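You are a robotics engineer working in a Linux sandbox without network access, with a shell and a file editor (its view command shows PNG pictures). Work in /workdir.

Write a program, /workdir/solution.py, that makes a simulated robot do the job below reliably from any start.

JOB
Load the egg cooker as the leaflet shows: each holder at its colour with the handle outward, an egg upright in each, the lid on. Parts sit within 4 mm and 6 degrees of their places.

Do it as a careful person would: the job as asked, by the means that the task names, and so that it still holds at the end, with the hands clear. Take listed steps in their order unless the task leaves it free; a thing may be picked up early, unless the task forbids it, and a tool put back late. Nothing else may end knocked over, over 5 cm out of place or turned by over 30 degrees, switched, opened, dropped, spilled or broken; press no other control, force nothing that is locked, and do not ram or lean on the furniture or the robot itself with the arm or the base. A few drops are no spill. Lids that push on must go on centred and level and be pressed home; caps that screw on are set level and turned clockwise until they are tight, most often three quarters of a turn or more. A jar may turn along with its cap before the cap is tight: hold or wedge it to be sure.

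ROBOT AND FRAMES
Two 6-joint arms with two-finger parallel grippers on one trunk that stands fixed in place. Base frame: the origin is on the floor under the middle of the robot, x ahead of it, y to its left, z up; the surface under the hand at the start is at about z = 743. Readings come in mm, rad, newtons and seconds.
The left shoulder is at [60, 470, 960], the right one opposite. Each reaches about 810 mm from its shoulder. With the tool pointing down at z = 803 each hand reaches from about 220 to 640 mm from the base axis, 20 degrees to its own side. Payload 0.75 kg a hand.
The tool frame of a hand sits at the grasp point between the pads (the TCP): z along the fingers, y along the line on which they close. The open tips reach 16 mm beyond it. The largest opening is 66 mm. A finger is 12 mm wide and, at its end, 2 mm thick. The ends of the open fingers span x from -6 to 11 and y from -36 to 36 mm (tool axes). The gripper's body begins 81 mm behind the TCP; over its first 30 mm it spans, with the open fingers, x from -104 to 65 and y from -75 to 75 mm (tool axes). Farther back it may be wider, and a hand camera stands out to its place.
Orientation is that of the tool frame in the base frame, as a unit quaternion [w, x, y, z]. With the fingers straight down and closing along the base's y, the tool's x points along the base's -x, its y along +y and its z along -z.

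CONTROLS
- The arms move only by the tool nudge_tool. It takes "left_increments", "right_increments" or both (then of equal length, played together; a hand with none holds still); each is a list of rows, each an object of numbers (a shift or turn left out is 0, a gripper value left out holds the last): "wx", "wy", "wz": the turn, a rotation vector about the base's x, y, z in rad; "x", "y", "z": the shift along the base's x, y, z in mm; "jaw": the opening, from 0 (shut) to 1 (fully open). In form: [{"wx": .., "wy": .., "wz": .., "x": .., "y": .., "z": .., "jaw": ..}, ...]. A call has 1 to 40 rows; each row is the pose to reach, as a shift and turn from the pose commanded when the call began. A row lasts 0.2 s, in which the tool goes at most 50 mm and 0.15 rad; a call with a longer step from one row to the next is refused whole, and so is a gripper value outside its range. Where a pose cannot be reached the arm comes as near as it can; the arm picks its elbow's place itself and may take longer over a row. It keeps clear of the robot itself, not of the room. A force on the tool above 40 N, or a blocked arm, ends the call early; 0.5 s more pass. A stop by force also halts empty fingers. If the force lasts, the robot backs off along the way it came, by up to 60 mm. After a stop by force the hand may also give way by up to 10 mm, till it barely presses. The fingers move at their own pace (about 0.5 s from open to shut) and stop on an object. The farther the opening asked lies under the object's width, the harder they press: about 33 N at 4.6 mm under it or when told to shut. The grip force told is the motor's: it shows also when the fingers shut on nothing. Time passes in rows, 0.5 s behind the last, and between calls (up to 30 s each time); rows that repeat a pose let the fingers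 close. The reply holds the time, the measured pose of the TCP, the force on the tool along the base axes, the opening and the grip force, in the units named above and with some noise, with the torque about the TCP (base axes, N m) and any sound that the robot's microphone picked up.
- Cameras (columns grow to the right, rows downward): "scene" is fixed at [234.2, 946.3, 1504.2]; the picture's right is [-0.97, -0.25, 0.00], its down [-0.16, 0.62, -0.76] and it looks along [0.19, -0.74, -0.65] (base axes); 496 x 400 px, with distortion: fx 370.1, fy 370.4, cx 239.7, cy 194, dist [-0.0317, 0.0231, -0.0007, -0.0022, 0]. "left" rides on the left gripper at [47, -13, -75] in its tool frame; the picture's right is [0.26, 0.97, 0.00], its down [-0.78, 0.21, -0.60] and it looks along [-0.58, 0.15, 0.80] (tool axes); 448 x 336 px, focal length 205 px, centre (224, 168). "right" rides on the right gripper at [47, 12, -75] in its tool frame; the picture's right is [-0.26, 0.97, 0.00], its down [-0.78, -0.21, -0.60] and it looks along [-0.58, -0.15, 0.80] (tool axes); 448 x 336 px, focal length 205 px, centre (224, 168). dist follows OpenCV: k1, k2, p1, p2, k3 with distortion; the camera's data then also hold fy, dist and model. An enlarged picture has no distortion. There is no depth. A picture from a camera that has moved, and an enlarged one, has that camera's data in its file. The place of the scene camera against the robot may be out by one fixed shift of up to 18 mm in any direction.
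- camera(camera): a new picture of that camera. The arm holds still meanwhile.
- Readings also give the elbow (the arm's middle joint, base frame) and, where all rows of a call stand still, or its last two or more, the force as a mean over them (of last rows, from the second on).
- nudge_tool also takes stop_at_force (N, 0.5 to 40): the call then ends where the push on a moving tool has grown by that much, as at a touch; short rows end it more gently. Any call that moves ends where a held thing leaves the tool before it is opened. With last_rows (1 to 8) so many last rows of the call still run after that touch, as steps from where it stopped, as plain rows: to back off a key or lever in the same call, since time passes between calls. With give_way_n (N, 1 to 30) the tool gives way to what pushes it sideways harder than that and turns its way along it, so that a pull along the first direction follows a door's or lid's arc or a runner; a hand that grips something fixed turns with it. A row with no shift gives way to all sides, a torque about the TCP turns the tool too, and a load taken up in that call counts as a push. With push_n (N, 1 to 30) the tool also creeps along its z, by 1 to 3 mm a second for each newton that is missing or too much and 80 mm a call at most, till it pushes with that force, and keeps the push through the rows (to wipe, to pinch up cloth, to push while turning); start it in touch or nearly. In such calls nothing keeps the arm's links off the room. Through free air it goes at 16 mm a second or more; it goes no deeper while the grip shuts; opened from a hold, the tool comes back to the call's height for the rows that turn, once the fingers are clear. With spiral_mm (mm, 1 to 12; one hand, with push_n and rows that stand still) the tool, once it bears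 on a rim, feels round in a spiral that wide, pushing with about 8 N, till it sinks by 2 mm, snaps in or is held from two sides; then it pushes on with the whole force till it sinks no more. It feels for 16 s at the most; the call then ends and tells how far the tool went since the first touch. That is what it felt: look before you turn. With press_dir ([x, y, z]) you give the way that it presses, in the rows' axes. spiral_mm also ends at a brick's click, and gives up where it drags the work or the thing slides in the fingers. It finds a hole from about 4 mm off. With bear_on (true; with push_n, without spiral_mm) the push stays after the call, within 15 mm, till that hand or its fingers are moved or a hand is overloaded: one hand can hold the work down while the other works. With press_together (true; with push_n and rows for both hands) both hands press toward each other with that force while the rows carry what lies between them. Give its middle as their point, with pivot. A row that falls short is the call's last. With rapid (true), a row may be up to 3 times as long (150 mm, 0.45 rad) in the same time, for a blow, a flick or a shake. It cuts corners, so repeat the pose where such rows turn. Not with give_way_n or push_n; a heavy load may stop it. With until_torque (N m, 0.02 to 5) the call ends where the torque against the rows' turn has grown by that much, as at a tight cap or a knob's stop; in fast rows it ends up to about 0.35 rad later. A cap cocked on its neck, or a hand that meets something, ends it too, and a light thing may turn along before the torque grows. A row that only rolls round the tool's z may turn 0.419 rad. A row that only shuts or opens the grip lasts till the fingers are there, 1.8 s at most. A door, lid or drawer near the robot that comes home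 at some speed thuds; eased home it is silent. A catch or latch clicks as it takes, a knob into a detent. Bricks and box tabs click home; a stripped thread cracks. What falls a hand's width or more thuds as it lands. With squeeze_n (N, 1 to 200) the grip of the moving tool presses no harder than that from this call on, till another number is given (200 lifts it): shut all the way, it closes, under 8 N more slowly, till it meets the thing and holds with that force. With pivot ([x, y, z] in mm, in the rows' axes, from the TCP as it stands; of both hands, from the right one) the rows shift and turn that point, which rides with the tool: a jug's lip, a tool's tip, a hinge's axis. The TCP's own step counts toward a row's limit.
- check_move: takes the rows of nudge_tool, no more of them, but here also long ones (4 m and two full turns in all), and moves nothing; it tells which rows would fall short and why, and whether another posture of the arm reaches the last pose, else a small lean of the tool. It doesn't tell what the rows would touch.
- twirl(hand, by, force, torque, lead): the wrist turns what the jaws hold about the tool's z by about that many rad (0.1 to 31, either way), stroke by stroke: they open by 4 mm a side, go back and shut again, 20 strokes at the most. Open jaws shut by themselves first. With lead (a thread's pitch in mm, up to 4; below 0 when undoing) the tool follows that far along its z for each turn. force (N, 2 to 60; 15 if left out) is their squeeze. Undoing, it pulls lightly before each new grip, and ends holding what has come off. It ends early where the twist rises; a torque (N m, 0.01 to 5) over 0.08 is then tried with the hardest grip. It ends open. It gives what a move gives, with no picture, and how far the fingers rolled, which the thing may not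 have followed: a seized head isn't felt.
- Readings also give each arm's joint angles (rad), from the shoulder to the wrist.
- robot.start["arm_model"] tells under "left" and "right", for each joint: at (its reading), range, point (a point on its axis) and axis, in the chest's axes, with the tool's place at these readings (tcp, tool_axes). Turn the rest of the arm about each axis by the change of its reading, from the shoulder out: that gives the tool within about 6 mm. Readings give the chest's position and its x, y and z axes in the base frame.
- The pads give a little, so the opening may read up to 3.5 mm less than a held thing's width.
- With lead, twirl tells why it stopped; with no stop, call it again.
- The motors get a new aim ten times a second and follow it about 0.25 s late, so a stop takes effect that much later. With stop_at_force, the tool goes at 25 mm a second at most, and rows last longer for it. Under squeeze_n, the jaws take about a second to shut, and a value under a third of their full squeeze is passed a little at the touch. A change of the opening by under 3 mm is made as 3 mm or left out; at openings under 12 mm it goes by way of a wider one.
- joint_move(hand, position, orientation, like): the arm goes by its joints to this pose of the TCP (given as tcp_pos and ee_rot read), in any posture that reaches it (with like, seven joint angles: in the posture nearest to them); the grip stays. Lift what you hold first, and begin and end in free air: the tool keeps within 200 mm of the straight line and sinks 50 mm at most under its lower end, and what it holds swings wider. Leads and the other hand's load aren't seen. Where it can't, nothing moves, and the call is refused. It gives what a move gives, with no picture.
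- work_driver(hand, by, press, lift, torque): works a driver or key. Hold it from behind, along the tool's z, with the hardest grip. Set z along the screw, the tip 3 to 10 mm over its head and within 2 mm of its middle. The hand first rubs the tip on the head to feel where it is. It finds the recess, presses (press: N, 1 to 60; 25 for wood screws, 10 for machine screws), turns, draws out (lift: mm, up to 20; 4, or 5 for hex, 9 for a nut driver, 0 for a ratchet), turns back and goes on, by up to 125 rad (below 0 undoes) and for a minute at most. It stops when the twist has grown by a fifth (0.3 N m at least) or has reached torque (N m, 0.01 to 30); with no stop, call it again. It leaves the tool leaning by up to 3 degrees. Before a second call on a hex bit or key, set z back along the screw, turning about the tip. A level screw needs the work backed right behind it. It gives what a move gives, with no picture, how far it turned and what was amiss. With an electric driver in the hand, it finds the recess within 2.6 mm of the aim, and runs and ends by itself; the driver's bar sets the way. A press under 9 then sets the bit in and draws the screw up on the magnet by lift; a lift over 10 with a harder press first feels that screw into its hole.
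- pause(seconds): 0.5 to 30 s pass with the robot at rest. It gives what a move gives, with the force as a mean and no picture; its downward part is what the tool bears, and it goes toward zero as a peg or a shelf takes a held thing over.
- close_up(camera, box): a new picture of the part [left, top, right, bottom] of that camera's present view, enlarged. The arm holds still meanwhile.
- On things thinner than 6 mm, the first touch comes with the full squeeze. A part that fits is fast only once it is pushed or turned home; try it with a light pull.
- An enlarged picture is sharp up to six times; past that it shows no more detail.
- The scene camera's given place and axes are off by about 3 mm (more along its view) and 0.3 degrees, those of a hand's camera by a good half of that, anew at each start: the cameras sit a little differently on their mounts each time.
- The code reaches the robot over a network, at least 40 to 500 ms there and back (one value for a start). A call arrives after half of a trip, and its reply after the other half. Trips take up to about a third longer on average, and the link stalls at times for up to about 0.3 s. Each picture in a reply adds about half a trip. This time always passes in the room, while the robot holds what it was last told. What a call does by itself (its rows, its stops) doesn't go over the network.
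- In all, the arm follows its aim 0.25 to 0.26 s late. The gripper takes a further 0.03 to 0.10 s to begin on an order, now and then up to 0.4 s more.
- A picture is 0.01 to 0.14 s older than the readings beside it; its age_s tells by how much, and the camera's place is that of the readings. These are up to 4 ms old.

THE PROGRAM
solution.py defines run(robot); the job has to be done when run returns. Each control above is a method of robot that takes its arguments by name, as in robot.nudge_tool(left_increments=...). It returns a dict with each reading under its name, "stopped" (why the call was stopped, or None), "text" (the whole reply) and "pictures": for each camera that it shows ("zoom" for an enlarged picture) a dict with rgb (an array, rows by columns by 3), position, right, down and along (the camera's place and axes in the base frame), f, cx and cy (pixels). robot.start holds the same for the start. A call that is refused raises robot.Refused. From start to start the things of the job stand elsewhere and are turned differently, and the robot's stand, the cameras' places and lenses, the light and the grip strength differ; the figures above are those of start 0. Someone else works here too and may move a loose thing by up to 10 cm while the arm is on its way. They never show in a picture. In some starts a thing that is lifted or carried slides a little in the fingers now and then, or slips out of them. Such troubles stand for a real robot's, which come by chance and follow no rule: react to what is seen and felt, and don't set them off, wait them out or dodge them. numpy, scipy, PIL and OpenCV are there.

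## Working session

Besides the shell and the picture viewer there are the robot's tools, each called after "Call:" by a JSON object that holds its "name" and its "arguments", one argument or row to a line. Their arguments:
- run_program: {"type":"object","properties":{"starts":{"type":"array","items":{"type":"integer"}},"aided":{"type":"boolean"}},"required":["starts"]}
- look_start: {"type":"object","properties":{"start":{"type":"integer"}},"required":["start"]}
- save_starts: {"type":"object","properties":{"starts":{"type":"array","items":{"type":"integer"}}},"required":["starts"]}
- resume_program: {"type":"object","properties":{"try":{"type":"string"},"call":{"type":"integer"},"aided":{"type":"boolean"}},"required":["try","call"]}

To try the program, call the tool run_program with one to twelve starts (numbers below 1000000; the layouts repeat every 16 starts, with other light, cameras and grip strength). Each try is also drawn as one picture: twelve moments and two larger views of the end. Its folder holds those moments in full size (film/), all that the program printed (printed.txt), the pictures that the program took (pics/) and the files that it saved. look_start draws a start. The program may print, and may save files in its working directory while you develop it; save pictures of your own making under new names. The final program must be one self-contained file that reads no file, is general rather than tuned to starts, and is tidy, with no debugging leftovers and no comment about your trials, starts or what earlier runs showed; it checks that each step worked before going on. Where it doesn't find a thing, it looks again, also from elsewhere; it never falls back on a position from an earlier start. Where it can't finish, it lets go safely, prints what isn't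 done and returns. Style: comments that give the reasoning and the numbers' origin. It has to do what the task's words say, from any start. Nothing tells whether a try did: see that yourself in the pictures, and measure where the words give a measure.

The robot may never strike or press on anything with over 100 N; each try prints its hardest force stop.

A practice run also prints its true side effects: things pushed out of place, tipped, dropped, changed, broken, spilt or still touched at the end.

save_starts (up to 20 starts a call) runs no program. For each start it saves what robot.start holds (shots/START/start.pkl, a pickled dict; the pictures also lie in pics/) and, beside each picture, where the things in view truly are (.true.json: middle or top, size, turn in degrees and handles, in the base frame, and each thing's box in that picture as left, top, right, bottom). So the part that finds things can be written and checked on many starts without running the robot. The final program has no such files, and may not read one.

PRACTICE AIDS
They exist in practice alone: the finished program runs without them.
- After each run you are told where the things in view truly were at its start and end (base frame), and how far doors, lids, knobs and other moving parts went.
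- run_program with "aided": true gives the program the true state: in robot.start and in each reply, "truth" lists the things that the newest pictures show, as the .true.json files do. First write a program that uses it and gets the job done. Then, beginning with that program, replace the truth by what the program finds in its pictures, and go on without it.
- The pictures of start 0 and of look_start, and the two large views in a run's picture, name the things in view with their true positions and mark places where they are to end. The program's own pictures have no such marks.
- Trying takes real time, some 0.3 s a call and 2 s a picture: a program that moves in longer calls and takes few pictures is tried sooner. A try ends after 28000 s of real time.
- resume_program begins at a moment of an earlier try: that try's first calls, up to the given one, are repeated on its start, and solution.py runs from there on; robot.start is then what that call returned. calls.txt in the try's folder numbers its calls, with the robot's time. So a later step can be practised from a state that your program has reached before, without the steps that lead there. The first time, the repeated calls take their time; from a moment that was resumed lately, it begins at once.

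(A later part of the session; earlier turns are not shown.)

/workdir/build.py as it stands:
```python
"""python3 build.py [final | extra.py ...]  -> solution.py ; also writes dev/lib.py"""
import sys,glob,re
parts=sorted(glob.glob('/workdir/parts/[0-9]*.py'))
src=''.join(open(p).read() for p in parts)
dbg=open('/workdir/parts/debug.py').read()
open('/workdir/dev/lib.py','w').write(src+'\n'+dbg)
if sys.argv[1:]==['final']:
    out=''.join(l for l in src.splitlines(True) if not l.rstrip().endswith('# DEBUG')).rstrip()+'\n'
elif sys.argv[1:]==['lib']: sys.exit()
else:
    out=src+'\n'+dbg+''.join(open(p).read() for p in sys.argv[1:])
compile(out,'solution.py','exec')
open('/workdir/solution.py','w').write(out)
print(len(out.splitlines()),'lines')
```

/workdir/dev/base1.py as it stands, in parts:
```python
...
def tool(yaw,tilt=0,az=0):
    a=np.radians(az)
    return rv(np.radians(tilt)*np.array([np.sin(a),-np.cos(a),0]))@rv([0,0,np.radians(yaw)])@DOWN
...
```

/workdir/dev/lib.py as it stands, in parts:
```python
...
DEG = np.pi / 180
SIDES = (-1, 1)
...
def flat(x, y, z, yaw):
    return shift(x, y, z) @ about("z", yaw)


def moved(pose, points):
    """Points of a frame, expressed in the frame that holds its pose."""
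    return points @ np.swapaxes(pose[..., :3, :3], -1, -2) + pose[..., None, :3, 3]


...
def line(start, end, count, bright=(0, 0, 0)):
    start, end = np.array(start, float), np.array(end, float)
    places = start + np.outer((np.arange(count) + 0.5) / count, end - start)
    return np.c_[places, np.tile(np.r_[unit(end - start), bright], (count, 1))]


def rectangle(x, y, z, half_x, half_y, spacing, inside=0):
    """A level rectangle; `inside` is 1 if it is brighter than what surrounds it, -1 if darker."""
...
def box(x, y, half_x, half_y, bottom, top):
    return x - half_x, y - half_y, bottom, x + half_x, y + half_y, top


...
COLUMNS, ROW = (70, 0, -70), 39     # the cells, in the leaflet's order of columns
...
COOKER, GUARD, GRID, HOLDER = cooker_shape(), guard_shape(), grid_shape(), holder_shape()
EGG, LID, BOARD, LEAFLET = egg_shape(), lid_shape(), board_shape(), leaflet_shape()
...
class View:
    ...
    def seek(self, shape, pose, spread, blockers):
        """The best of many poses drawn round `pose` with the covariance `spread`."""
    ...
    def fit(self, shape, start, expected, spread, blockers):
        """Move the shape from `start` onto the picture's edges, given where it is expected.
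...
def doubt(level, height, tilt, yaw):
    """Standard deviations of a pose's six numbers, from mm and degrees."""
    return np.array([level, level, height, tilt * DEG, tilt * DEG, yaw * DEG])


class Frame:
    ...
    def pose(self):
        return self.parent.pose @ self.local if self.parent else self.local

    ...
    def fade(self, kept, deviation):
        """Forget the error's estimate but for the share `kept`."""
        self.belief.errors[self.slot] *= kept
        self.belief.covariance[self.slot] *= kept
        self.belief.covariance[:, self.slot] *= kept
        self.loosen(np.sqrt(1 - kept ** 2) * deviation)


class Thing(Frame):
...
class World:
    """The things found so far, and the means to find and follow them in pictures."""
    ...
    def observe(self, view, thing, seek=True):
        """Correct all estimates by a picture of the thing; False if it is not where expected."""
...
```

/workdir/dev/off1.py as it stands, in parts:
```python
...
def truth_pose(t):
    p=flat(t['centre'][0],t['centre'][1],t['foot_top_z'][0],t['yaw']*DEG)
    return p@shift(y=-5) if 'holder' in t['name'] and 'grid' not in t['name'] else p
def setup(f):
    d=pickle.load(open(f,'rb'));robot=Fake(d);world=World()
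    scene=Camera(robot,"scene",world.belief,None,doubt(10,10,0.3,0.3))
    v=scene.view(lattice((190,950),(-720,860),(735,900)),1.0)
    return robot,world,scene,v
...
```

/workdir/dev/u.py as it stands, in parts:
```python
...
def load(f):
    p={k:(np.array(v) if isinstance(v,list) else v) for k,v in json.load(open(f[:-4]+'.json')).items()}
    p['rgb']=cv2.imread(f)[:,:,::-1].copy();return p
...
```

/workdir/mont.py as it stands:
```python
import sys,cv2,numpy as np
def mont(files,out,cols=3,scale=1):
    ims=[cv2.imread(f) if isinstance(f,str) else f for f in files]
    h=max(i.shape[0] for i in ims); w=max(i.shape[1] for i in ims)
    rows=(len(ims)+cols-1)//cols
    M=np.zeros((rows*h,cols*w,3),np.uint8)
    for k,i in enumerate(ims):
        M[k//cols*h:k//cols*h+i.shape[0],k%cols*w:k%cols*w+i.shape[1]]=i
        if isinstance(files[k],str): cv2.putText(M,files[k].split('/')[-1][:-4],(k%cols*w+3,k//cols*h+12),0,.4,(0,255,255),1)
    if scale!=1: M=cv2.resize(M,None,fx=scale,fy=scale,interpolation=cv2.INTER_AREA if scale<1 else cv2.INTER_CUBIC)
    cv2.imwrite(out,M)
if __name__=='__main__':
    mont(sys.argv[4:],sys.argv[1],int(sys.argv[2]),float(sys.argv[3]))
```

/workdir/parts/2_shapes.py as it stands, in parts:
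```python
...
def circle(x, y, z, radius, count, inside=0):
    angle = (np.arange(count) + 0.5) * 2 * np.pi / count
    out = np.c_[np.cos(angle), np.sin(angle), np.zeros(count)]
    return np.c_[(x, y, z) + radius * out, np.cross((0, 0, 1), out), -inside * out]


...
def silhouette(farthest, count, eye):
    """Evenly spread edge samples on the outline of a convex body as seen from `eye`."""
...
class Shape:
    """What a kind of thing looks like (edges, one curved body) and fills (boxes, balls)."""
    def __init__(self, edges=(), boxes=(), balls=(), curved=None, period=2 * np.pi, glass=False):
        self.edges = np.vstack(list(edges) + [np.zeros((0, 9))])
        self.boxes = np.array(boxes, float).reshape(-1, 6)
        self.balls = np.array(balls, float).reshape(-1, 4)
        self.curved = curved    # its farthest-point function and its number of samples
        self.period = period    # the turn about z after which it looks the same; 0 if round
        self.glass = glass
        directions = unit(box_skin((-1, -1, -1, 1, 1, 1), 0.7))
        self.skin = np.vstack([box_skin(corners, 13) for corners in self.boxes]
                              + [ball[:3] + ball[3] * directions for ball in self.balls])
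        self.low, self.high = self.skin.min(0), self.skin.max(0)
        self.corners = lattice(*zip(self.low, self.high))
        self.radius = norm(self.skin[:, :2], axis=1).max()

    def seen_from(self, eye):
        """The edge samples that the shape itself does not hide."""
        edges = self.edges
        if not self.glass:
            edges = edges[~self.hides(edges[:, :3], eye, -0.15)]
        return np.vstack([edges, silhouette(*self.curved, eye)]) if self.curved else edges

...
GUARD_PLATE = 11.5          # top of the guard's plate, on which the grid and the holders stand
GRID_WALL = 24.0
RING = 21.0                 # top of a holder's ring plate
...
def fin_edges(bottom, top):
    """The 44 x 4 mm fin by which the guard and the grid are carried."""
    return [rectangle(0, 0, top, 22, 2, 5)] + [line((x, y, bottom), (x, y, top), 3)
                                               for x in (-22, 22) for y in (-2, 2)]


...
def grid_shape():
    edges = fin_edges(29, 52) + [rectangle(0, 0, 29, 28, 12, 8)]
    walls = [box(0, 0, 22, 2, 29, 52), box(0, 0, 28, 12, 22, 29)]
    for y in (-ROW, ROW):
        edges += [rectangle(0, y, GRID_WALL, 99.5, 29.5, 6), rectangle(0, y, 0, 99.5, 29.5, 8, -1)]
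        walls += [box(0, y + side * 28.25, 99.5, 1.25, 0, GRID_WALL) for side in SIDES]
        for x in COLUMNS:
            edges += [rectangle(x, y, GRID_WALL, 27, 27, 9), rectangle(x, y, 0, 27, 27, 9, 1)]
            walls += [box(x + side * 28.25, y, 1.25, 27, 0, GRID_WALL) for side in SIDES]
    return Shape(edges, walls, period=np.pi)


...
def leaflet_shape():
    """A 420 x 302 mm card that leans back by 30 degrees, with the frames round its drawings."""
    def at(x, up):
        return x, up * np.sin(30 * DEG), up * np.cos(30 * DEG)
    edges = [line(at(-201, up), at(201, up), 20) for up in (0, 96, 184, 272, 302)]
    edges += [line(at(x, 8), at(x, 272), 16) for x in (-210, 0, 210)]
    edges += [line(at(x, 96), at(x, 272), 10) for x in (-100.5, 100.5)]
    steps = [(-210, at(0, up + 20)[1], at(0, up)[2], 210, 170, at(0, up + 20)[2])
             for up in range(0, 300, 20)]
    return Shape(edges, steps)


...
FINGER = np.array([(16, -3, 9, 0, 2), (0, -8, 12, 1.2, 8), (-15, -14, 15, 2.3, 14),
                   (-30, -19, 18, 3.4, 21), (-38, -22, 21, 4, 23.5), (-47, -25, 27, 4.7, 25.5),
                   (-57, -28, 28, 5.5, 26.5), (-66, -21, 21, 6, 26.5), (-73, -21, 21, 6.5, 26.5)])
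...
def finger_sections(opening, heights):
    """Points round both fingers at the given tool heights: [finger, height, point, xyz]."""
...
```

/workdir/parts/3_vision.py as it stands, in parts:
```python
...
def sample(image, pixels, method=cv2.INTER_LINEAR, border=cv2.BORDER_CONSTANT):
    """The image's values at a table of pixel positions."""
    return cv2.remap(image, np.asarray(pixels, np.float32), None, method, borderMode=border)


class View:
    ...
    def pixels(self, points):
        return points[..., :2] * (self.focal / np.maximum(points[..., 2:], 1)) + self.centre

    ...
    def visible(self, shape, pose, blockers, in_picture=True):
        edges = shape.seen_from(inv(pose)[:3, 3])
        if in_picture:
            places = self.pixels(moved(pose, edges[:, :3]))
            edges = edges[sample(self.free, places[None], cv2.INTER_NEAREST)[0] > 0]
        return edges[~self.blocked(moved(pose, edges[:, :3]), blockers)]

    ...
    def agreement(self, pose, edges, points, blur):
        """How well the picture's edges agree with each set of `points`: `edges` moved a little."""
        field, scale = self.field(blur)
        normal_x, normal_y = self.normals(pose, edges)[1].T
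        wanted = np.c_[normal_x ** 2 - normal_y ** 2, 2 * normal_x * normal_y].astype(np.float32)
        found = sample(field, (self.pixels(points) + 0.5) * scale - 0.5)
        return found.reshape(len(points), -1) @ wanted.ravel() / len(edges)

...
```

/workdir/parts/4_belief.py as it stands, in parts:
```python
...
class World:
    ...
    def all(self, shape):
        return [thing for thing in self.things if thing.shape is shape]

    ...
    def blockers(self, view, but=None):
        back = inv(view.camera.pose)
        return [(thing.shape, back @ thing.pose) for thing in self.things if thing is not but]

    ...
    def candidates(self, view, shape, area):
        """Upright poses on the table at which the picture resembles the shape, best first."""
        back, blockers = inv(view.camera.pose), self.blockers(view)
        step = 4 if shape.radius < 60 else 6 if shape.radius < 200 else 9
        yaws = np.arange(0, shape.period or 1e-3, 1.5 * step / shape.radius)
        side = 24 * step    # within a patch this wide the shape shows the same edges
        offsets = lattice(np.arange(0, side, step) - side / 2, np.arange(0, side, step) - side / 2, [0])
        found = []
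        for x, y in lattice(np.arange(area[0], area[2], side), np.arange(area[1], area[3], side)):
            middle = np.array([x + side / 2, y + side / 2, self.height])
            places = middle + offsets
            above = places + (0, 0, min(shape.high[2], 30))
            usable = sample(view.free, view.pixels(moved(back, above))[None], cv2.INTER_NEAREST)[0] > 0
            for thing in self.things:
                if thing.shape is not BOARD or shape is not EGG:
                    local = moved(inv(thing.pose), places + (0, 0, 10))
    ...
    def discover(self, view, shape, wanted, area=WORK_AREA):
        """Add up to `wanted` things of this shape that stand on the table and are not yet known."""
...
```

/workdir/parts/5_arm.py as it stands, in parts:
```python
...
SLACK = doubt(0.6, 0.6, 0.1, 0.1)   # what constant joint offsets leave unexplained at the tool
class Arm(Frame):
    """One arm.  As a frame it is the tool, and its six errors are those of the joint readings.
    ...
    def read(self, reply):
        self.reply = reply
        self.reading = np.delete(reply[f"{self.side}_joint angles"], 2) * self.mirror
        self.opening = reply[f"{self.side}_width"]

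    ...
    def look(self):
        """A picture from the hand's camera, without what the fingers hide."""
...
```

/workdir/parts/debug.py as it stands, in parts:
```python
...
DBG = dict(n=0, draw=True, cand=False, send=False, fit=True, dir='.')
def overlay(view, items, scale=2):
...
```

View /workdir/v/a.png

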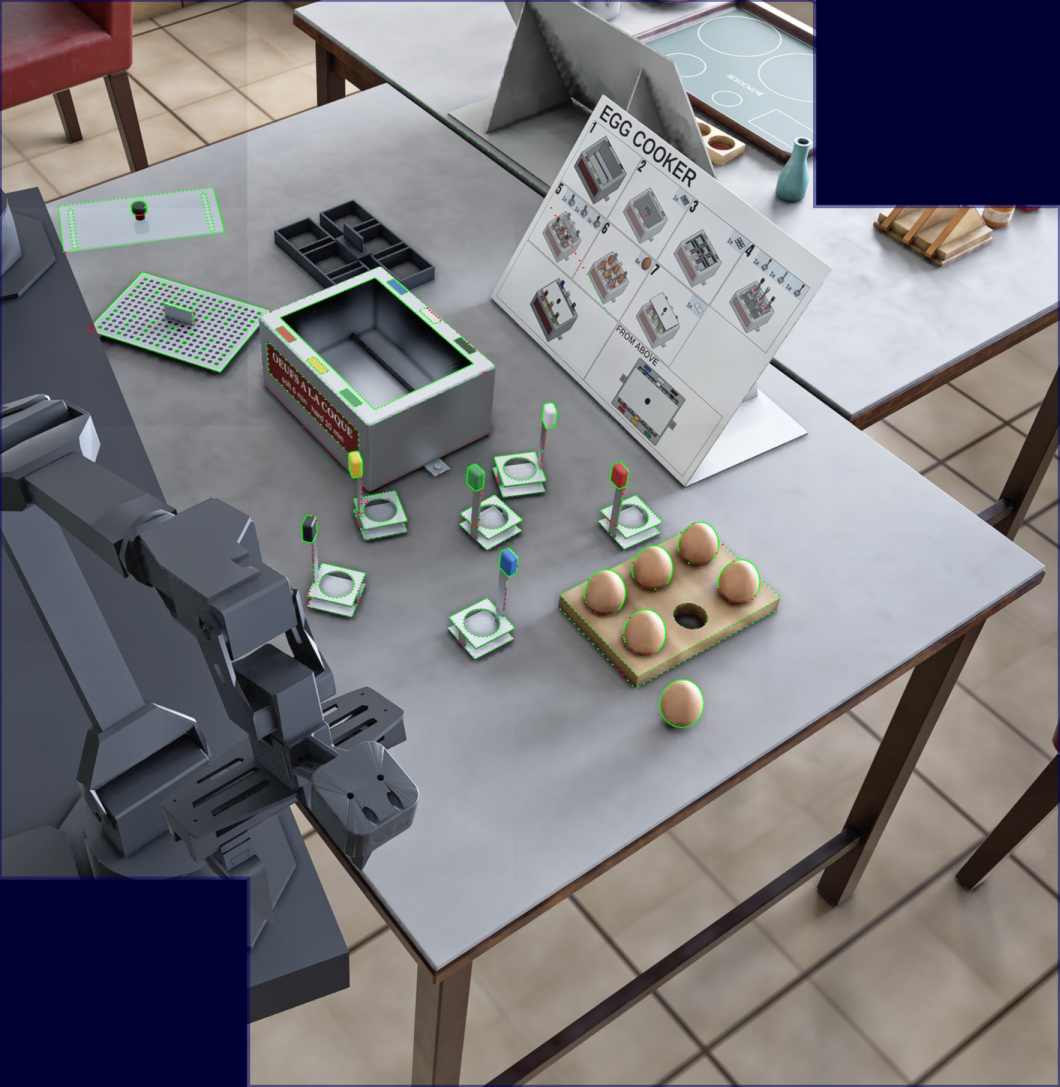

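```bash
cd /workdir && export OMP_NUM_THREADS=1 && cat > dev/ed.py <<'EOF'
def rep(path,old,new,count=1):
    path='/workdir/parts/'+path if not path.startswith('/') else path
    s=open(path).read()
    assert s.count(old)>=1,('not found',old[:60])
    assert count==0 or s.count(old)==count,('count',s.count(old),old[:60])
    open(path,'w').write(s.replace(old,new))
def between(path,start,end,new):
    """replace from `start` up to (not including) `end`"""
    path='/workdir/parts/'+path if not path.startswith('/') else path
    s=open(path).read();assert s.count(start)==1,(s.count(start),start)
    i=s.index(start);j=s.index(end,i+1) if end else len(s)
    open(path,'w').write(s[:i]+new+s[j:])
EOF
python3 - <<'EOF'
import sys;sys.path.insert(0,'dev')
from ed import *
rep('2_shapes.py','''    def seen_from(self, eye):
        """The edge samples that the shape itself does not hide."""
        edges = self.edges
''','''    def seen_from(self, eye, stride=1):
        """The edge samples that the shape itself does not hide."""
        edges = self.edges[::stride]
''')
rep('2_shapes.py','silhouette(*self.curved, eye)])','silhouette(*self.curved, eye)[::stride]])')
rep('2_shapes.py','return Shape(edges, steps)','return Shape(edges, steps, clear=True)')
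rep('2_shapes.py','glass=','clear=',0)
rep('2_shapes.py','self.glass = glass','self.clear = clear      # whether it hides none of its own edges')
rep('2_shapes.py','self.glass','self.clear')
rep('3_vision.py','''        found = sample(field, (self.pixels(points) + 0.5) * scale - 0.5)
''','''        lens = np.diag([self.focal * scale, self.focal * scale, 1, 0])[:3]
        lens[:2, 2] = (self.centre + 0.5) * scale - 0.5
        found = sample(field, cv2.perspectiveTransform(points, lens))
''')
rep('4_belief.py','''                edges = shape.seen_from(inv(pose)[:3, 3])
                edges = edges[np.linspace(0, len(edges) - 1, 64).astype(int)]
                points = np.float32(moved(pose, edges[:, :3])) + slides[:, None]
''','''                edges = shape.seen_from(inv(pose)[:3, 3], 1 + len(shape.edges) // 100)
                points = np.repeat(slides[:, None], len(edges), 1)
                points += np.float32(moved(pose, edges[:, :3]))
''')
EOF
python3 build.py lib; (python3 dev/off1.py runs/010_start{1,2,3,4,5,6} > /tmp/o1 & python3 dev/off1.py runs/010_start{7,8,9,10,11,12} > /tmp/o2; wait); cat /tmp/o1 /tmp/o2 | grep -oE "^[a-z ]+ [0-9] [0-9.]+ s|MISSING [a-z ]+\[[^]]*\]|other .*" | tr '\n' ';' | sed 's/cooker \([01]\) /\ncooker \1 /g'
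```

```text
cooker 1 6.4 s;leaflet 1 3.2 s;element guard 1 2.6 s;holder grid 1 2.7 s;lid 1 3.4 s;egg board 1 1.9 s;egg 6 1.4 s;holder 6 6.4 s;other cooker [486.4 129.6 741.5] -77;other leaflet [745.9  70.6 741.4] -81;other egg board [ 664.4 -296.1  741.4] 101;
cooker 1 6.5 s;leaflet 1 3.2 s;element guard 1 2.6 s;holder grid 1 2.6 s;lid 1 3.5 s;egg board 1 2.1 s;egg 6 1.4 s;holder 6 5.6 s;other cooker [561.9 140.7 746.3] -92;other leaflet [723.   29.3 746.2] -86;other egg board [ 591.6 -321.9  746.2] 86;
cooker 1 4.9 s;leaflet 1 2.7 s;element guard 1 2.2 s;holder grid 1 2.5 s;lid 1 3.0 s;egg board 1 1.8 s;egg 6 1.3 s;holder 6 5.9 s;other cooker [526.2  63.5 744.5] -82;other leaflet [690.2 -72.  744.4] -78;other egg board [ 664.2 -410.6  744.3] 102;
cooker 1 5.9 s;leaflet 0 2.9 s;element guard 1 2.6 s;holder grid 0 3.1 s;lid 1 3.6 s;egg board 1 2.1 s;egg 6 1.4 s;holder 6 6.6 s;MISSING holder grid [691. 413. 743.];other cooker [515.2 101.4 745.9] -79;
cooker 1 6.3 s;leaflet 1 3.1 s;element guard 1 2.7 s;holder grid 1 2.8 s;lid 1 3.6 s;egg board 1 2.0 s;egg 6 1.5 s;holder 6 6.8 s;other cooker [516.4 154.2 746.5] -91;other leaflet [ 625.7 -503.2  746.5] 179;other egg board [ 637.7 -333.9  746.5] 105;
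cooker 1 6.4 s;leaflet 1 3.2 s;element guard 1 2.8 s;holder grid 1 2.7 s;lid 1 3.4 s;egg board 1 1.9 s;egg 6 1.5 s;holder 6 5.4 s;other cooker [506.4 126.3 743.2] -84;other leaflet [690.4 -23.7 743.2] -76;other egg board [ 607.7 -328.2  743. ] 97;
cooker 1 6.6 s;leaflet 1 3.3 s;element guard 1 2.7 s;holder grid 1 2.8 s;lid 1 3.6 s;egg board 1 1.9 s;egg 6 1.6 s;holder 5 7.1 s;MISSING green holder [571.  -24.4 746. ];other cooker [599.  153.7 746.9] -93;other leaflet [826.7  86.2 746.9] -96;other egg board [ 636.2 -297.2  746.7] 87;
cooker 1 5.8 s;leaflet 1 3.5 s;element guard 1 2.5 s;holder grid 1 2.7 s;lid 1 3.5 s;egg board 1 1.9 s;egg 6 1.3 s;holder 6 5.3 s;other cooker [513.1 211.2 748.1] -91;other leaflet [701.1  99.3 748.3] -82;
cooker 1 5.3 s;leaflet 1 2.7 s;element guard 1 2.6 s;holder grid 1 2.6 s;lid 1 3.4 s;egg board 1 1.9 s;egg 6 1.4 s;holder 6 5.9 s;other cooker [466.1 220.3 742.7] -77;other leaflet [683.3 270.5 742.6] -76;other egg board [ 579.8 -240.9  742.6] 112;
cooker 1 5.8 s;leaflet 1 2.8 s;element guard 1 2.7 s;holder grid 1 2.8 s;lid 1 3.5 s;egg board 1 1.9 s;egg 6 1.4 s;holder 5 6.9 s;MISSING white holder [595.  -76.1 736. ];other cooker [560.8 102.4 743.1] -103;other leaflet [716.  -79.1 742.9] -102;
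cooker 1 6.3 s;leaflet 1 3.0 s;element guard 1 2.7 s;holder grid 1 2.7 s;lid 1 3.8 s;egg board 1 2.0 s;egg 6 1.5 s;holder 6 6.7 s;other cooker [558.5 114.8 749. ] -93;other leaflet [725.7 -13.8 748.9] -102;other egg board [ 657.4 -385.8  748.9] 90;
cooker 1 6.6 s;leaflet 1 3.2 s;element guard 1 2.7 s;holder grid 1 2.8 s;lid 1 3.5 s;egg board 1 1.9 s;egg 6 1.4 s;holder 6 5.3 s;other cooker [557.1 157.5 748.4] -94;other leaflet [728.6  15.2 748.4] -80;other egg board [ 556.9 -353.5  748.3] 64;
```

```bash
cd /workdir && export OMP_NUM_THREADS=1 && python3 dev/off1.py runs/010_start4 -c -f | grep -E "leaflet|grid|board" | awk '{c[$2 $3]++; if (c[$2 $3]<=5) print}' | head -40
```

```text
      cand leaflet [ 622.9 -218.2  747.8] yaw -160 q=0.48 hits=80/50
      cand leaflet [605.1 783.1 748.3] yaw 100 q=0.47 hits=69/50
      cand leaflet [682.3  35.3 747.7] yaw 101 q=0.44 hits=65/50
      cand leaflet [ 667.6 -199.7  747.8] yaw -159 q=0.29 hits=49/50
      cand leaflet [613.6 738.1 748.2] yaw 100 q=0.40 hits=62/50
      cand leaflet [596.5 828.3 748.4] yaw 100 q=0.46 hits=64/50
      cand leaflet [621.1 692.4 747.8] yaw 100 q=0.36 hits=59/50
      cand leaflet [ 587.1 -239.6  746.2] yaw -156 q=0.35 hits=58/50
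      cand leaflet [ 701.2 -513.6  747.9] yaw -169 q=0.35 hits=59/50
      cand leaflet [703.4 -13.  747.1] yaw 108 q=0.30 hits=45/50
      cand leaflet [724.1 -80.  748.3] yaw 107 q=0.31 hits=49/50
      cand leaflet [ 573.2 -411.3  748.2] yaw -173 q=0.29 hits=48/50
leaflet 0 3.2 s
      cand holder grid [685.5 408.5 743.6] yaw 110 q=0.54 hits=223/125
      cand holder grid [676.1 433.5 743.8] yaw 110 q=0.37 hits=152/124
      cand holder grid [ 595.3 -344.4  747.1] yaw 8 q=0.32 hits=144/134
      cand holder grid [ 724.3 -678.4  745.8] yaw 11 q=0.26 hits=117/136
      cand holder grid [ 580.3 -272.7  751. ] yaw 13 q=0.22 hits=98/134
holder grid 0 3.2 s
      cand egg board [ 601.5 -342.8  742.8] yaw 98 q=0.78 hits=156/60
   fit#4 scene egg board: q=0.80 hits=159 step=[ 1.8 -1.2 -2.9] [-0.1  0.1  0. ] s=2
egg board 1 2.1 s
   element guard [-5.5 -9.1  2.9] 0.2;  MISSING holder grid [691. 413. 743.]
   red holder [-4.9 -6.1  2.9] 0.7;   egg [-3.5 -4.9  2.9] 0.0;   yellow holder [-4.9 -6.6  2.9] 0.4;   egg [-3.2 -4.9  2.9] -0.0;   green holder [-4.2 -6.7  2.9] -0.5;   egg [-3.3 -5.4  2.9] 0.0;   blue holder [-4.7 -6.1  2.9] -0.4;   egg [-3.6 -4.4  2.9] 0.0;   white holder [-4.3 -6.4  2.9] -0.0;   egg [-3.9 -4.8  2.9] 0.0;   black holder [-3.6 -6.4  2.9] -0.3;   egg [-3.8 -4.8  2.9] 0.0;   lid [-5.4 -9.7  3. ] -0.4;   egg board [-4.  -6.1  2.9] 0.3;
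```

View /workdir/v/a.png

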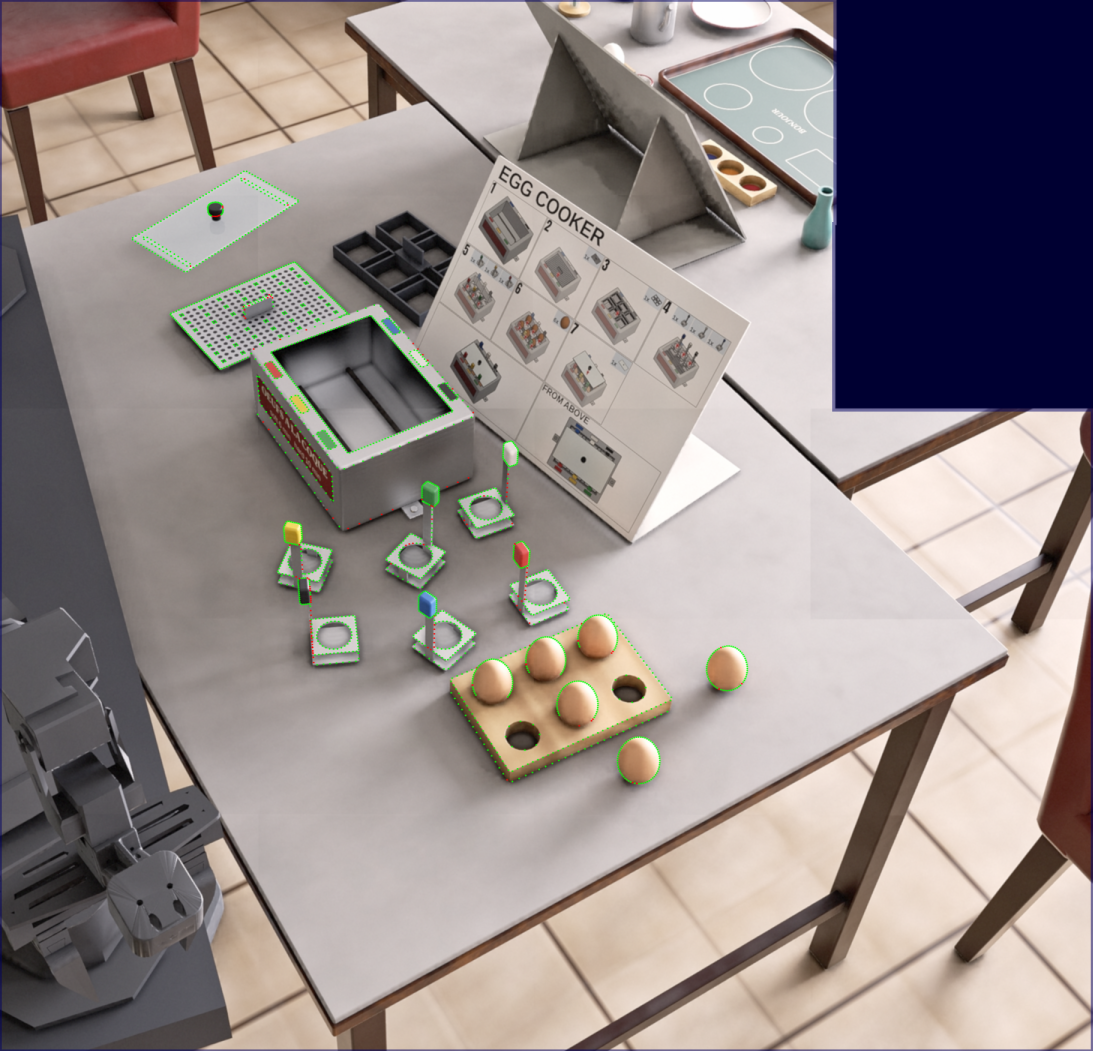

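```bash
cd /workdir && export OMP_NUM_THREADS=1 && python3 - <<'EOF'
import sys;sys.path.insert(0,'dev')
from ed import *
rep('4_belief.py','''        step = 4 if shape.radius < 60 else 6 if shape.radius < 200 else 9
        yaws = np.arange(0, shape.period or 1e-3, 1.5 * step / shape.radius)
''','''        step = 4 if shape.radius < 60 else 6
        yaws = np.arange(0, shape.period or 1e-3, 1.5 * step / shape.radius)
        if shape is LEAFLET:    # it is there to be read, so it faces the robot more or less
            yaws = yaws[np.sin(yaws) < -0.6]
''')
EOF
python3 build.py lib; cat > dev/off2.py <<'EOF'
from off1 import *
DBG.update(draw=False,cand=True,fit=False)
ims=[]
for f in sys.argv[2:]:
    robot,world,scene,v=setup(f+'/mosaic.pkl');print(f)
    world.discover(v,COOKER,1,(400,0,680,280));world.discover(v,LEAFLET,1);world.discover(v,GRID,1,(400,200,900,600))
    back=inv(scene.pose)
    im=overlay(v,[(x.shape,back@x.pose,world.blockers(v,x)) for x in world.things],2)
    for x in world.all(GRID):
        c=(2*v.pixels(moved(back@x.pose,x.shape.corners)).mean(0)).astype(int);cv2.imwrite(f'/workdir/v/g{f.split("start")[1]}.png',im[max(c[1]-220,0):c[1]+260,max(c[0]-320,0):c[0]+320])
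EOF
cd dev; (python3 off2.py - ../runs/010_start{0,1,2,3,4,5,6} > /tmp/o1 & python3 off2.py - ../runs/010_start{7,8,9,10,11,12} > /tmp/o2; wait); cat /tmp/o1 /tmp/o2 | grep -v cooker | sed 's/ *cand//' | tr '\n' ';' | sed 's/\.\.\/runs/\n/g' | cut -c1-330; cd ..; python3 mont.py v/a.png 2 0.85 v/g0.png v/g3.png v/g6.png v/g9.png
```

```text
/010_start0; leaflet [731.6 120.5 751. ] yaw -88 q=0.90 hits=152/50; holder grid [561.  348.4 744.5] yaw 70 q=0.66 hits=288/132;
/010_start1; leaflet [747.6  74.2 741.6] yaw -81 q=0.89 hits=150/50; holder grid [572.5 429.8 730.1] yaw 103 q=0.71 hits=252/128;
/010_start2; leaflet [720.2  28.5 750. ] yaw -86 q=0.89 hits=149/50; holder grid [788.5 421.5 738.1] yaw 86 q=0.79 hits=317/130;
/010_start3; leaflet [683.8 -79.  752.1] yaw -79 q=0.82 hits=133/50; holder grid [560.6 352.1 738.7] yaw 69 q=0.68 hits=179/130;
/010_start4; leaflet [693.2  40.5 744.7] yaw -69 q=0.82 hits=131/50; holder grid [683.  406.2 739.5] yaw 110 q=0.64 hits=204/125;
/010_start5; leaflet [749.4  -0.6 748.9] yaw -85 q=0.86 hits=144/50; holder grid [791.1 412.7 738.9] yaw 21 q=0.76 hits=314/124;
/010_start6; leaflet [688.1 -26.1 746.4] yaw -76 q=0.83 hits=140/50; holder grid [736.3 427.7 731.8] yaw 22 q=0.76 hits=330/130;
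/010_start7; leaflet [827.3  81.1 744.5] yaw -96 q=0.85 hits=142/50; holder grid [816.7 412.4 733.5] yaw 89 q=0.74 hits=327/133;
/010_start8; leaflet [700.5  98.1 750.1] yaw -82 q=0.85 hits=142/50; holder grid [720.2 477.8 738.1] yaw 99 q=0.76 hits=294/129;
/010_start9; leaflet [683.4 271.5 743.6] yaw -76 q=0.82 hits=138/50; holder grid [505.  487.6 738.1] yaw 110 q=0.70 hits=194/128;
/010_start10; leaflet [717.6 -84.  741.3] yaw -102 q=0.93 hits=156/50; holder grid [759.5 288.3 732.3] yaw 77 q=0.64 hits=290/135;
/010_start11; leaflet [727.  -11.  748.4] yaw -102 q=0.90 hits=151/50; holder grid [736.  389.2 733.6] yaw 10 q=0.75 hits=329/132;
/010_start12; leaflet [730.5  17.2 746.6] yaw -80 q=0.84 hits=141/50; holder grid [743.1 433.6 735.8] yaw 90 q=0.86 hits=367/133;
```

View /workdir/v/a.png

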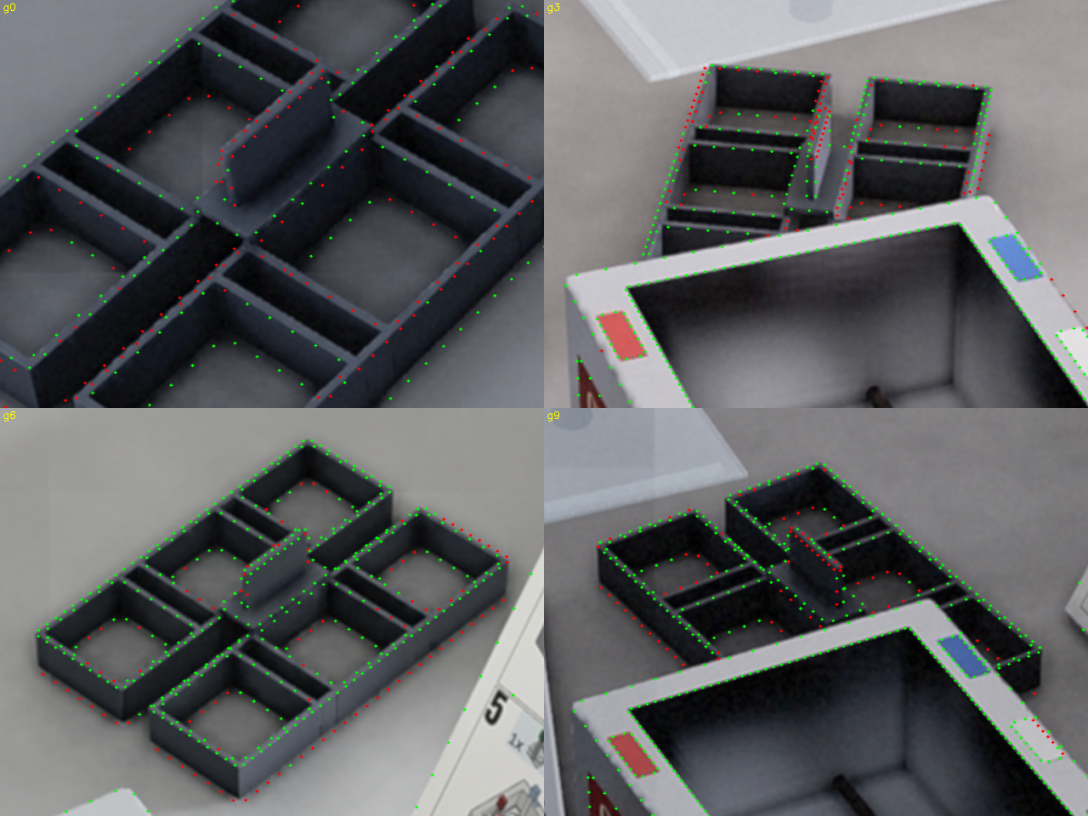

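```bash
cd /workdir/dev && export OMP_NUM_THREADS=1 && cat > off3.py <<'EOF'
from off1 import *
def mk(wall,bridge,top,inner=27,outer=29.5,fx=22,bx=28,by=12):
    edges=[rectangle(0,0,top,fx,2,5)]+[line((x,y,bridge),(x,y,top),3) for x in(-fx,fx) for y in(-2,2)]+[rectangle(0,0,bridge,bx,by,4),rectangle(0,0,bridge+.01,fx+.01,2.01,5)]
    walls=[box(0,0,fx,2,bridge,top),box(0,0,bx,by,wall,bridge)]
    m=(inner+outer)/2;t=(outer-inner)/2
    for y in(-ROW,ROW):
        edges+=[rectangle(0,y,wall,70+outer,outer,6),rectangle(0,y,0,70+outer,outer,8,-1)]
        walls+=[box(0,y+s*m,70+outer,t,0,wall) for s in SIDES]
        for x in COLUMNS:
            edges+=[rectangle(x,y,wall,inner,inner,9,-1),rectangle(x,y,0,inner,inner,9,1)]
            walls+=[box(x+s*m,y,t,inner,0,wall) for s in SIDES]
    return Shape(edges,walls,period=np.pi)
data=[]
for s in (0,2,5,6,7,8,10,11,12):
    robot,world,scene,v=setup(f'../runs/010_start{s}/mosaic.pkl')
    t=[t for t in robot.start['truth'] if 'grid' in t['name']][0]
    P=inv(scene.pose)@truth_pose(t);sp=np.diag(doubt(10,10,.3,1)**2)
    P2=v.seek(mk(21,25,52),P,sp,[]);v.fields={}
    data.append((v,P2,P,sp))
def score(**k):
    sh=mk(**k);return np.mean([v.fit(sh,P2,P,sp,[])[2] for v,P2,P,sp in data])
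p=dict(wall=21,bridge=25,top=52,inner=27,outer=29.5,fx=22,bx=28,by=12)
for it in range(2):
  for k,st in (('wall',1),('bridge',1),('top',1),('inner',.3),('outer',.3),('fx',.5),('bx',1),('by',1)):
    vals=p[k]+st*np.arange(-3,4);sc=[score(**dict(p,**{k:a})) for a in vals];p[k]=float(vals[np.argmax(sc)])
    if it: print(k,vals,np.array(sc)*100)
print(p)
sh=mk(**p);ims=[]
for v,P2,P,sp in (data[0],data[3],data[6],data[8]):
    F=v.fit(sh,P2,P,sp,[])[0];im=overlay(v,[(sh,F,[])],2);c=(2*v.pixels(moved(F,sh.corners)).mean(0)).astype(int);ims.append(im[max(c[1]-220,0):c[1]+260,max(c[0]-320,0):c[0]+320])
sys.path.insert(0,'/workdir');from mont import mont
mont(ims,'/workdir/v/a.png',2,.85)
EOF
python3 off3.py
```

```text
wall [19. 20. 21. 22. 23. 24. 25.] [58.9 70.5 82.6 85.4 83.7 72.6 64.3]
bridge [24. 25. 26. 27. 28. 29. 30.] [80.8 82.  84.4 85.4 84.7 82.5 80.9]
top [49. 50. 51. 52. 53. 54. 55.] [81.6 82.6 85.2 85.4 84.9 82.9 81.7]
inner [25.8 26.1 26.4 26.7 27.  27.3 27.6] [72.3 79.  83.6 85.4 83.5 81.3 77. ]
outer [28.9 29.2 29.5 29.8 30.1 30.4 30.7] [74.7 78.7 83.3 85.4 85.3 83.1 78.6]
fx [20.  20.5 21.  21.5 22.  22.5 23. ] [84.1 84.9 85.2 85.4 85.4 84.9 84.3]
bx [25. 26. 27. 28. 29. 30. 31.] [84.2 84.1 84.4 85.4 85.2 84.1 83.7]
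by [ 9. 10. 11. 12. 13. 14. 15.] [82.5 83.2 84.1 85.4 83.9 82.5 82.7]
{'wall': 22.0, 'bridge': 27.0, 'top': 52.0, 'inner': 26.7, 'outer': 29.8, 'fx': 21.5, 'bx': 28.0, 'by': 12.0}
```

View /workdir/v/a.png

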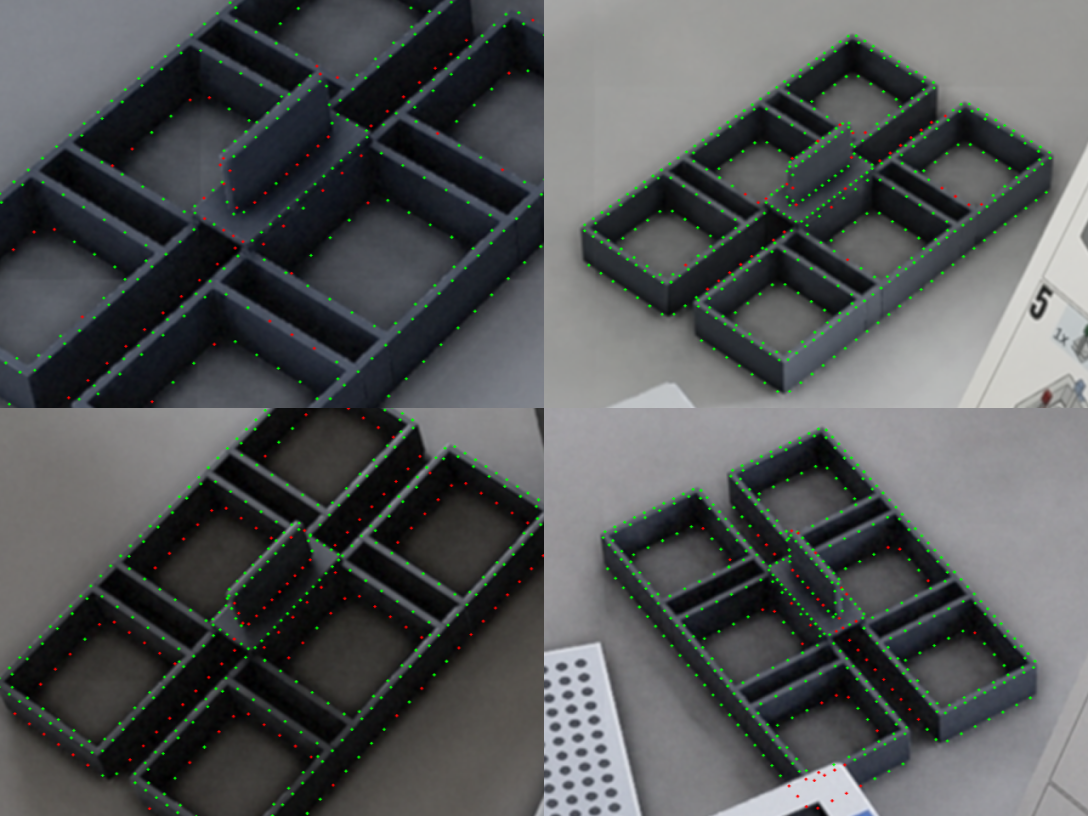

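```bash
cd /workdir && export OMP_NUM_THREADS=1 && python3 - <<'EOF'
import sys;sys.path.insert(0,'dev')
from ed import *
rep('2_shapes.py','GRID_WALL = 24.0','GRID_WALL = 22.0')
rep('2_shapes.py','fin_edges(29, 52) + [rectangle(0, 0, 29, 28, 12, 8)]','fin_edges(27, 52) + [rectangle(0, 0, 27, 28, 12, 8)]')
rep('2_shapes.py','[box(0, 0, 22, 2, 29, 52), box(0, 0, 28, 12, 22, 29)]','[box(0, 0, 22, 2, 27, 52), box(0, 0, 28, 12, 24, 27)]')
rep('2_shapes.py','rectangle(x, y, GRID_WALL, 27, 27, 9),','rectangle(x, y, GRID_WALL, 27, 27, 9, -1),')
EOF
python3 build.py lib; cd dev; cat > off4.py <<'EOF'
from off1 import *
sys.path.insert(0,'/workdir');from mont import mont
DBG.update(draw=False,fit=False)
ims=[]
for s in (3,19):
    L=pickle.load(open(f'../runs/007_start{s}/log.pkl','rb'))
    class R:
        start=L[0][1]
        def camera(self,camera): return self.cur
    robot=R();world=World()
    ck=Thing(COOKER,world.table,flat(520,62,743,-82*DEG),doubt(10,.3,.1,1));world.things.append(ck)
    for side in('left','right'):
        arm=Arm(robot,world,side);n=0
        recs=[r for k,r in L if k=='pic' and r['tag']=='cal' and r['cam']==side]
        order=np.random.default_rng(0).permutation(len(recs))
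        for i in order:
            r=recs[i];b=arm.reading;arm.read(r['state']);arm.tool.fade(.98*np.exp(-norm(b-arm.reading)),SLACK);robot.cur=r
            v=arm.look();DBG['fit']=n<2 or n>27;t=time.process_time();ok=world.observe(v,ck);n+=1
            if n in(1,3,5,8,15,30) or not ok: print(s,side,n,ok,'J',world.belief.errors[arm.slot]/DEG,'mount',world.belief.errors[arm.camera.slot][:3],np.sqrt(np.diag(world.belief.covariance))[arm.camera.slot][:3],ck.pose[:3,3],round(time.process_time()-t,2))
        im=overlay(v,[(COOKER,inv(arm.camera.pose)@ck.pose,[])],2)
        for p in v.pixels(moved(inv(arm.camera.local),finger_sections(arm.opening,FINGER[:2,0]).reshape(-1,3))): cv2.circle(im,tuple(int(a) for a in np.round((p+.5)*2-.5)),2,(0,255,255),-1)
        ims.append(im[:480])
mont(ims,'/workdir/v/a.png',2,.7)
EOF
python3 off4.py
```

```text
   fit#1 left cooker: q=0.94 hits=269 step=[-0.7 -6.2  0.1] [-1.2 -0.8 -0.3] s=1
3 left 1 True J [ 0.1  0.1  0.   1.6 -0.4 -0.3] mount [-0.  -0.1 -0. ] [1.7 1.7 2.2] [520.3  66.9 743. ] 0.1
   fit#2 left cooker: q=0.94 hits=198 step=[-1.2 -0.8 -0.3] [ 0.2  0.1 -0.2] s=3
3 left 3 True J [-0.1  0.1  0.   1.9 -0.5 -1.1] mount [-0.2  0.8  0.9] [0.7 1.2 1.7] [520.7  67.6 742.8] 0.05
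3 left 5 True J [-0.2  0.2  0.2  2.  -0.8 -1.3] mount [-0.3  1.3  0.3] [0.6 1.  1.4] [520.7  68.1 742.1] 0.02
3 left 8 True J [-0.2  0.1  0.2  2.2 -0.7 -1.5] mount [-0.4  1.6  0.3] [0.5 0.9 1.2] [520.3  68.5 742.6] 0.02
3 left 15 True J [-0.2  0.2  0.2  2.2 -0.8 -1.7] mount [-0.8  1.6  0.7] [0.4 0.7 1. ] [520.3  68.2 741.4] 0.02
   fit#29 left cooker: q=0.95 hits=184 step=[-0.2 -0.8 -0.4] [-0. -0.  0.] s=2
   fit#30 left cooker: q=0.92 hits=141 step=[-0.4  0.2  0. ] [-0.  0.  0.] s=0
3 left 30 True J [-0.3  0.   0.4  2.2 -0.8 -1.8] mount [-1.1  1.2  0.9] [0.3 0.6 0.7] [519.2  68.5 741.1] 0.02
   fit#31 right cooker: q=0.95 hits=278 step=[10.8 -6.6 -4.2] [-1.2 -1.   0.8] s=3
3 right 1 True J [ 0.6  0.3 -0.2 -1.1 -1.1  2.2] mount [ 0.9 -0.3 -0.1] [1.6 1.7 2.1] [517.9  67.  741. ] 0.07
   fit#32 right cooker: q=0.96 hits=278 step=[-0.3 -0.7 -0.3] [-0.1  0.1  0.1] s=0
3 right 3 True J [ 0.6  0.2 -0.2 -1.  -0.9  2.1] mount [ 1.  -0.9 -0.3] [1.1 1.1 1.8] [517.5  66.5 740.9] 0.05
3 right 5 True J [ 0.6  0.3 -0.4 -1.  -0.9  2.2] mount [ 1.1 -0.8 -0.9] [0.9 0.9 1.4] [517.3  66.4 740.9] 0.02
3 right 8 True J [ 0.6  0.4 -0.4 -1.1 -0.8  2.2] mount [ 1.3 -0.6 -1. ] [0.6 0.8 1.1] [517.3  66.5 740.8] 0.02
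3 right 15 True J [ 0.7  0.4 -0.5 -1.1 -0.8  2.3] mount [ 1.5  0.  -1.4] [0.5 0.6 0.9] [517.2  66.4 740.9] 0.02
   fit#59 right cooker: q=0.89 hits=169 step=[ 0.8  0.2 -0.1] [-0.  0.  0.] s=1
   fit#60 right cooker: q=0.93 hits=272 step=[ 0.4  0.1 -0. ] [-0. -0. -0.] s=0
3 right 30 True J [ 0.7  0.4 -0.4 -1.2 -0.7  2.3] mount [ 1.5  0.5 -1.5] [0.3 0.5 0.7] [516.8  65.6 741.7] 0.02
   fit#61 left cooker: q=0.94 hits=271 step=[-2.  -6.8 -2.1] [-0.9 -0.7 -0.3] s=1
19 left 1 True J [ 0.1  0.1 -0.1  1.4 -0.1 -0.3] mount [-0.1 -0.1 -0.1] [1.7 1.7 2.2] [518.1  67.6 741. ] 0.09
   fit#62 left cooker: q=0.95 hits=205 step=[-2.9  1.7 -0.8] [0.1 0.  0.1] s=3
19 left 3 True J [ 0.1  0.1 -0.1  1.1  0.   0. ] mount [-2.6  0.8  1.1] [0.7 1.2 1.7] [520.2  67.5 741.9] 0.05
19 left 5 True J [-0.3 -0.1  0.4  2.3 -0.6 -1.8] mount [-3.   1.8 -1. ] [0.6 1.  1.4] [518.9  69.3 741.9] 0.02
19 left 8 True J [-0.3 -0.1  0.5  2.3 -0.6 -1.9] mount [-3.   1.6 -0.2] [0.5 0.9 1.2] [519.   69.2 741.5] 0.02
19 left 15 True J [-0.3 -0.   0.5  2.3 -0.7 -2. ] mount [-3.2  2.  -0.7] [0.4 0.7 1. ] [518.9  69.  741.3] 0.02
   fit#89 left cooker: q=0.94 hits=181 step=[ 0.3 -0.6  0. ] [ 0. -0.  0.] s=1
   fit#90 left cooker: q=0.94 hits=145 step=[0.5 0.6 0.5] [ 0.  -0.1  0. ] s=1
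19 left 30 True J [-0.3  0.   0.4  2.2 -0.7 -2. ] mount [-3.3  2.4 -1.2] [0.3 0.6 0.7] [518.5  68.9 741.7] 0.02
   fit#91 right cooker: q=0.99 hits=287 step=[11.4 -8.7 -2. ] [-1.  -1.1  0.9] s=3
19 right 1 True J [ 0.5  0.4 -0.2 -0.9 -1.2  2.3] mount [ 0.9 -0.3  0.1] [1.6 1.7 2.1] [516.2  66.2 741.6] 0.07
   fit#92 right cooker: q=0.95 hits=273 step=[ 0.2 -2.5 -1. ] [-0.3  0.2  0.1] s=2
19 right 3 True J [ 0.5  0.5 -0.7 -0.9 -0.7  2.2] mount [ 0.8 -1.4  1. ] [1.1 1.1 1.8] [516.5  66.5 741.8] 0.05
19 right 5 True J [ 0.7  0.5 -0.6 -1.  -0.7  2.4] mount [ 1.3 -1.1  2. ] [0.9 0.9 1.4] [516.6  66.7 741.6] 0.02
19 right 8 True J [ 0.7  0.5 -0.6 -1.  -0.7  2.4] mount [ 1.2 -0.8  2.5] [0.6 0.8 1.1] [516.9  66.9 741.5] 0.02
19 right 15 True J [ 0.7  0.4 -0.6 -1.1 -0.7  2.4] mount [ 0.9 -1.   2.7] [0.5 0.6 0.9] [516.6  66.7 741.4] 0.02
   fit#119 right cooker: q=0.93 hits=177 step=[ 0.1  0.6 -0. ] [ 0.1  0.1 -0. ] s=1
   fit#120 right cooker: q=0.92 hits=268 step=[0.7 0.1 0.1] [ 0.  0. -0.] s=1
19 right 30 True J [ 0.8  0.3 -0.5 -1.2 -0.7  2.5] mount [ 0.8 -0.7  3. ] [0.3 0.5 0.7] [516.4  66.1 741.5] 0.02
```

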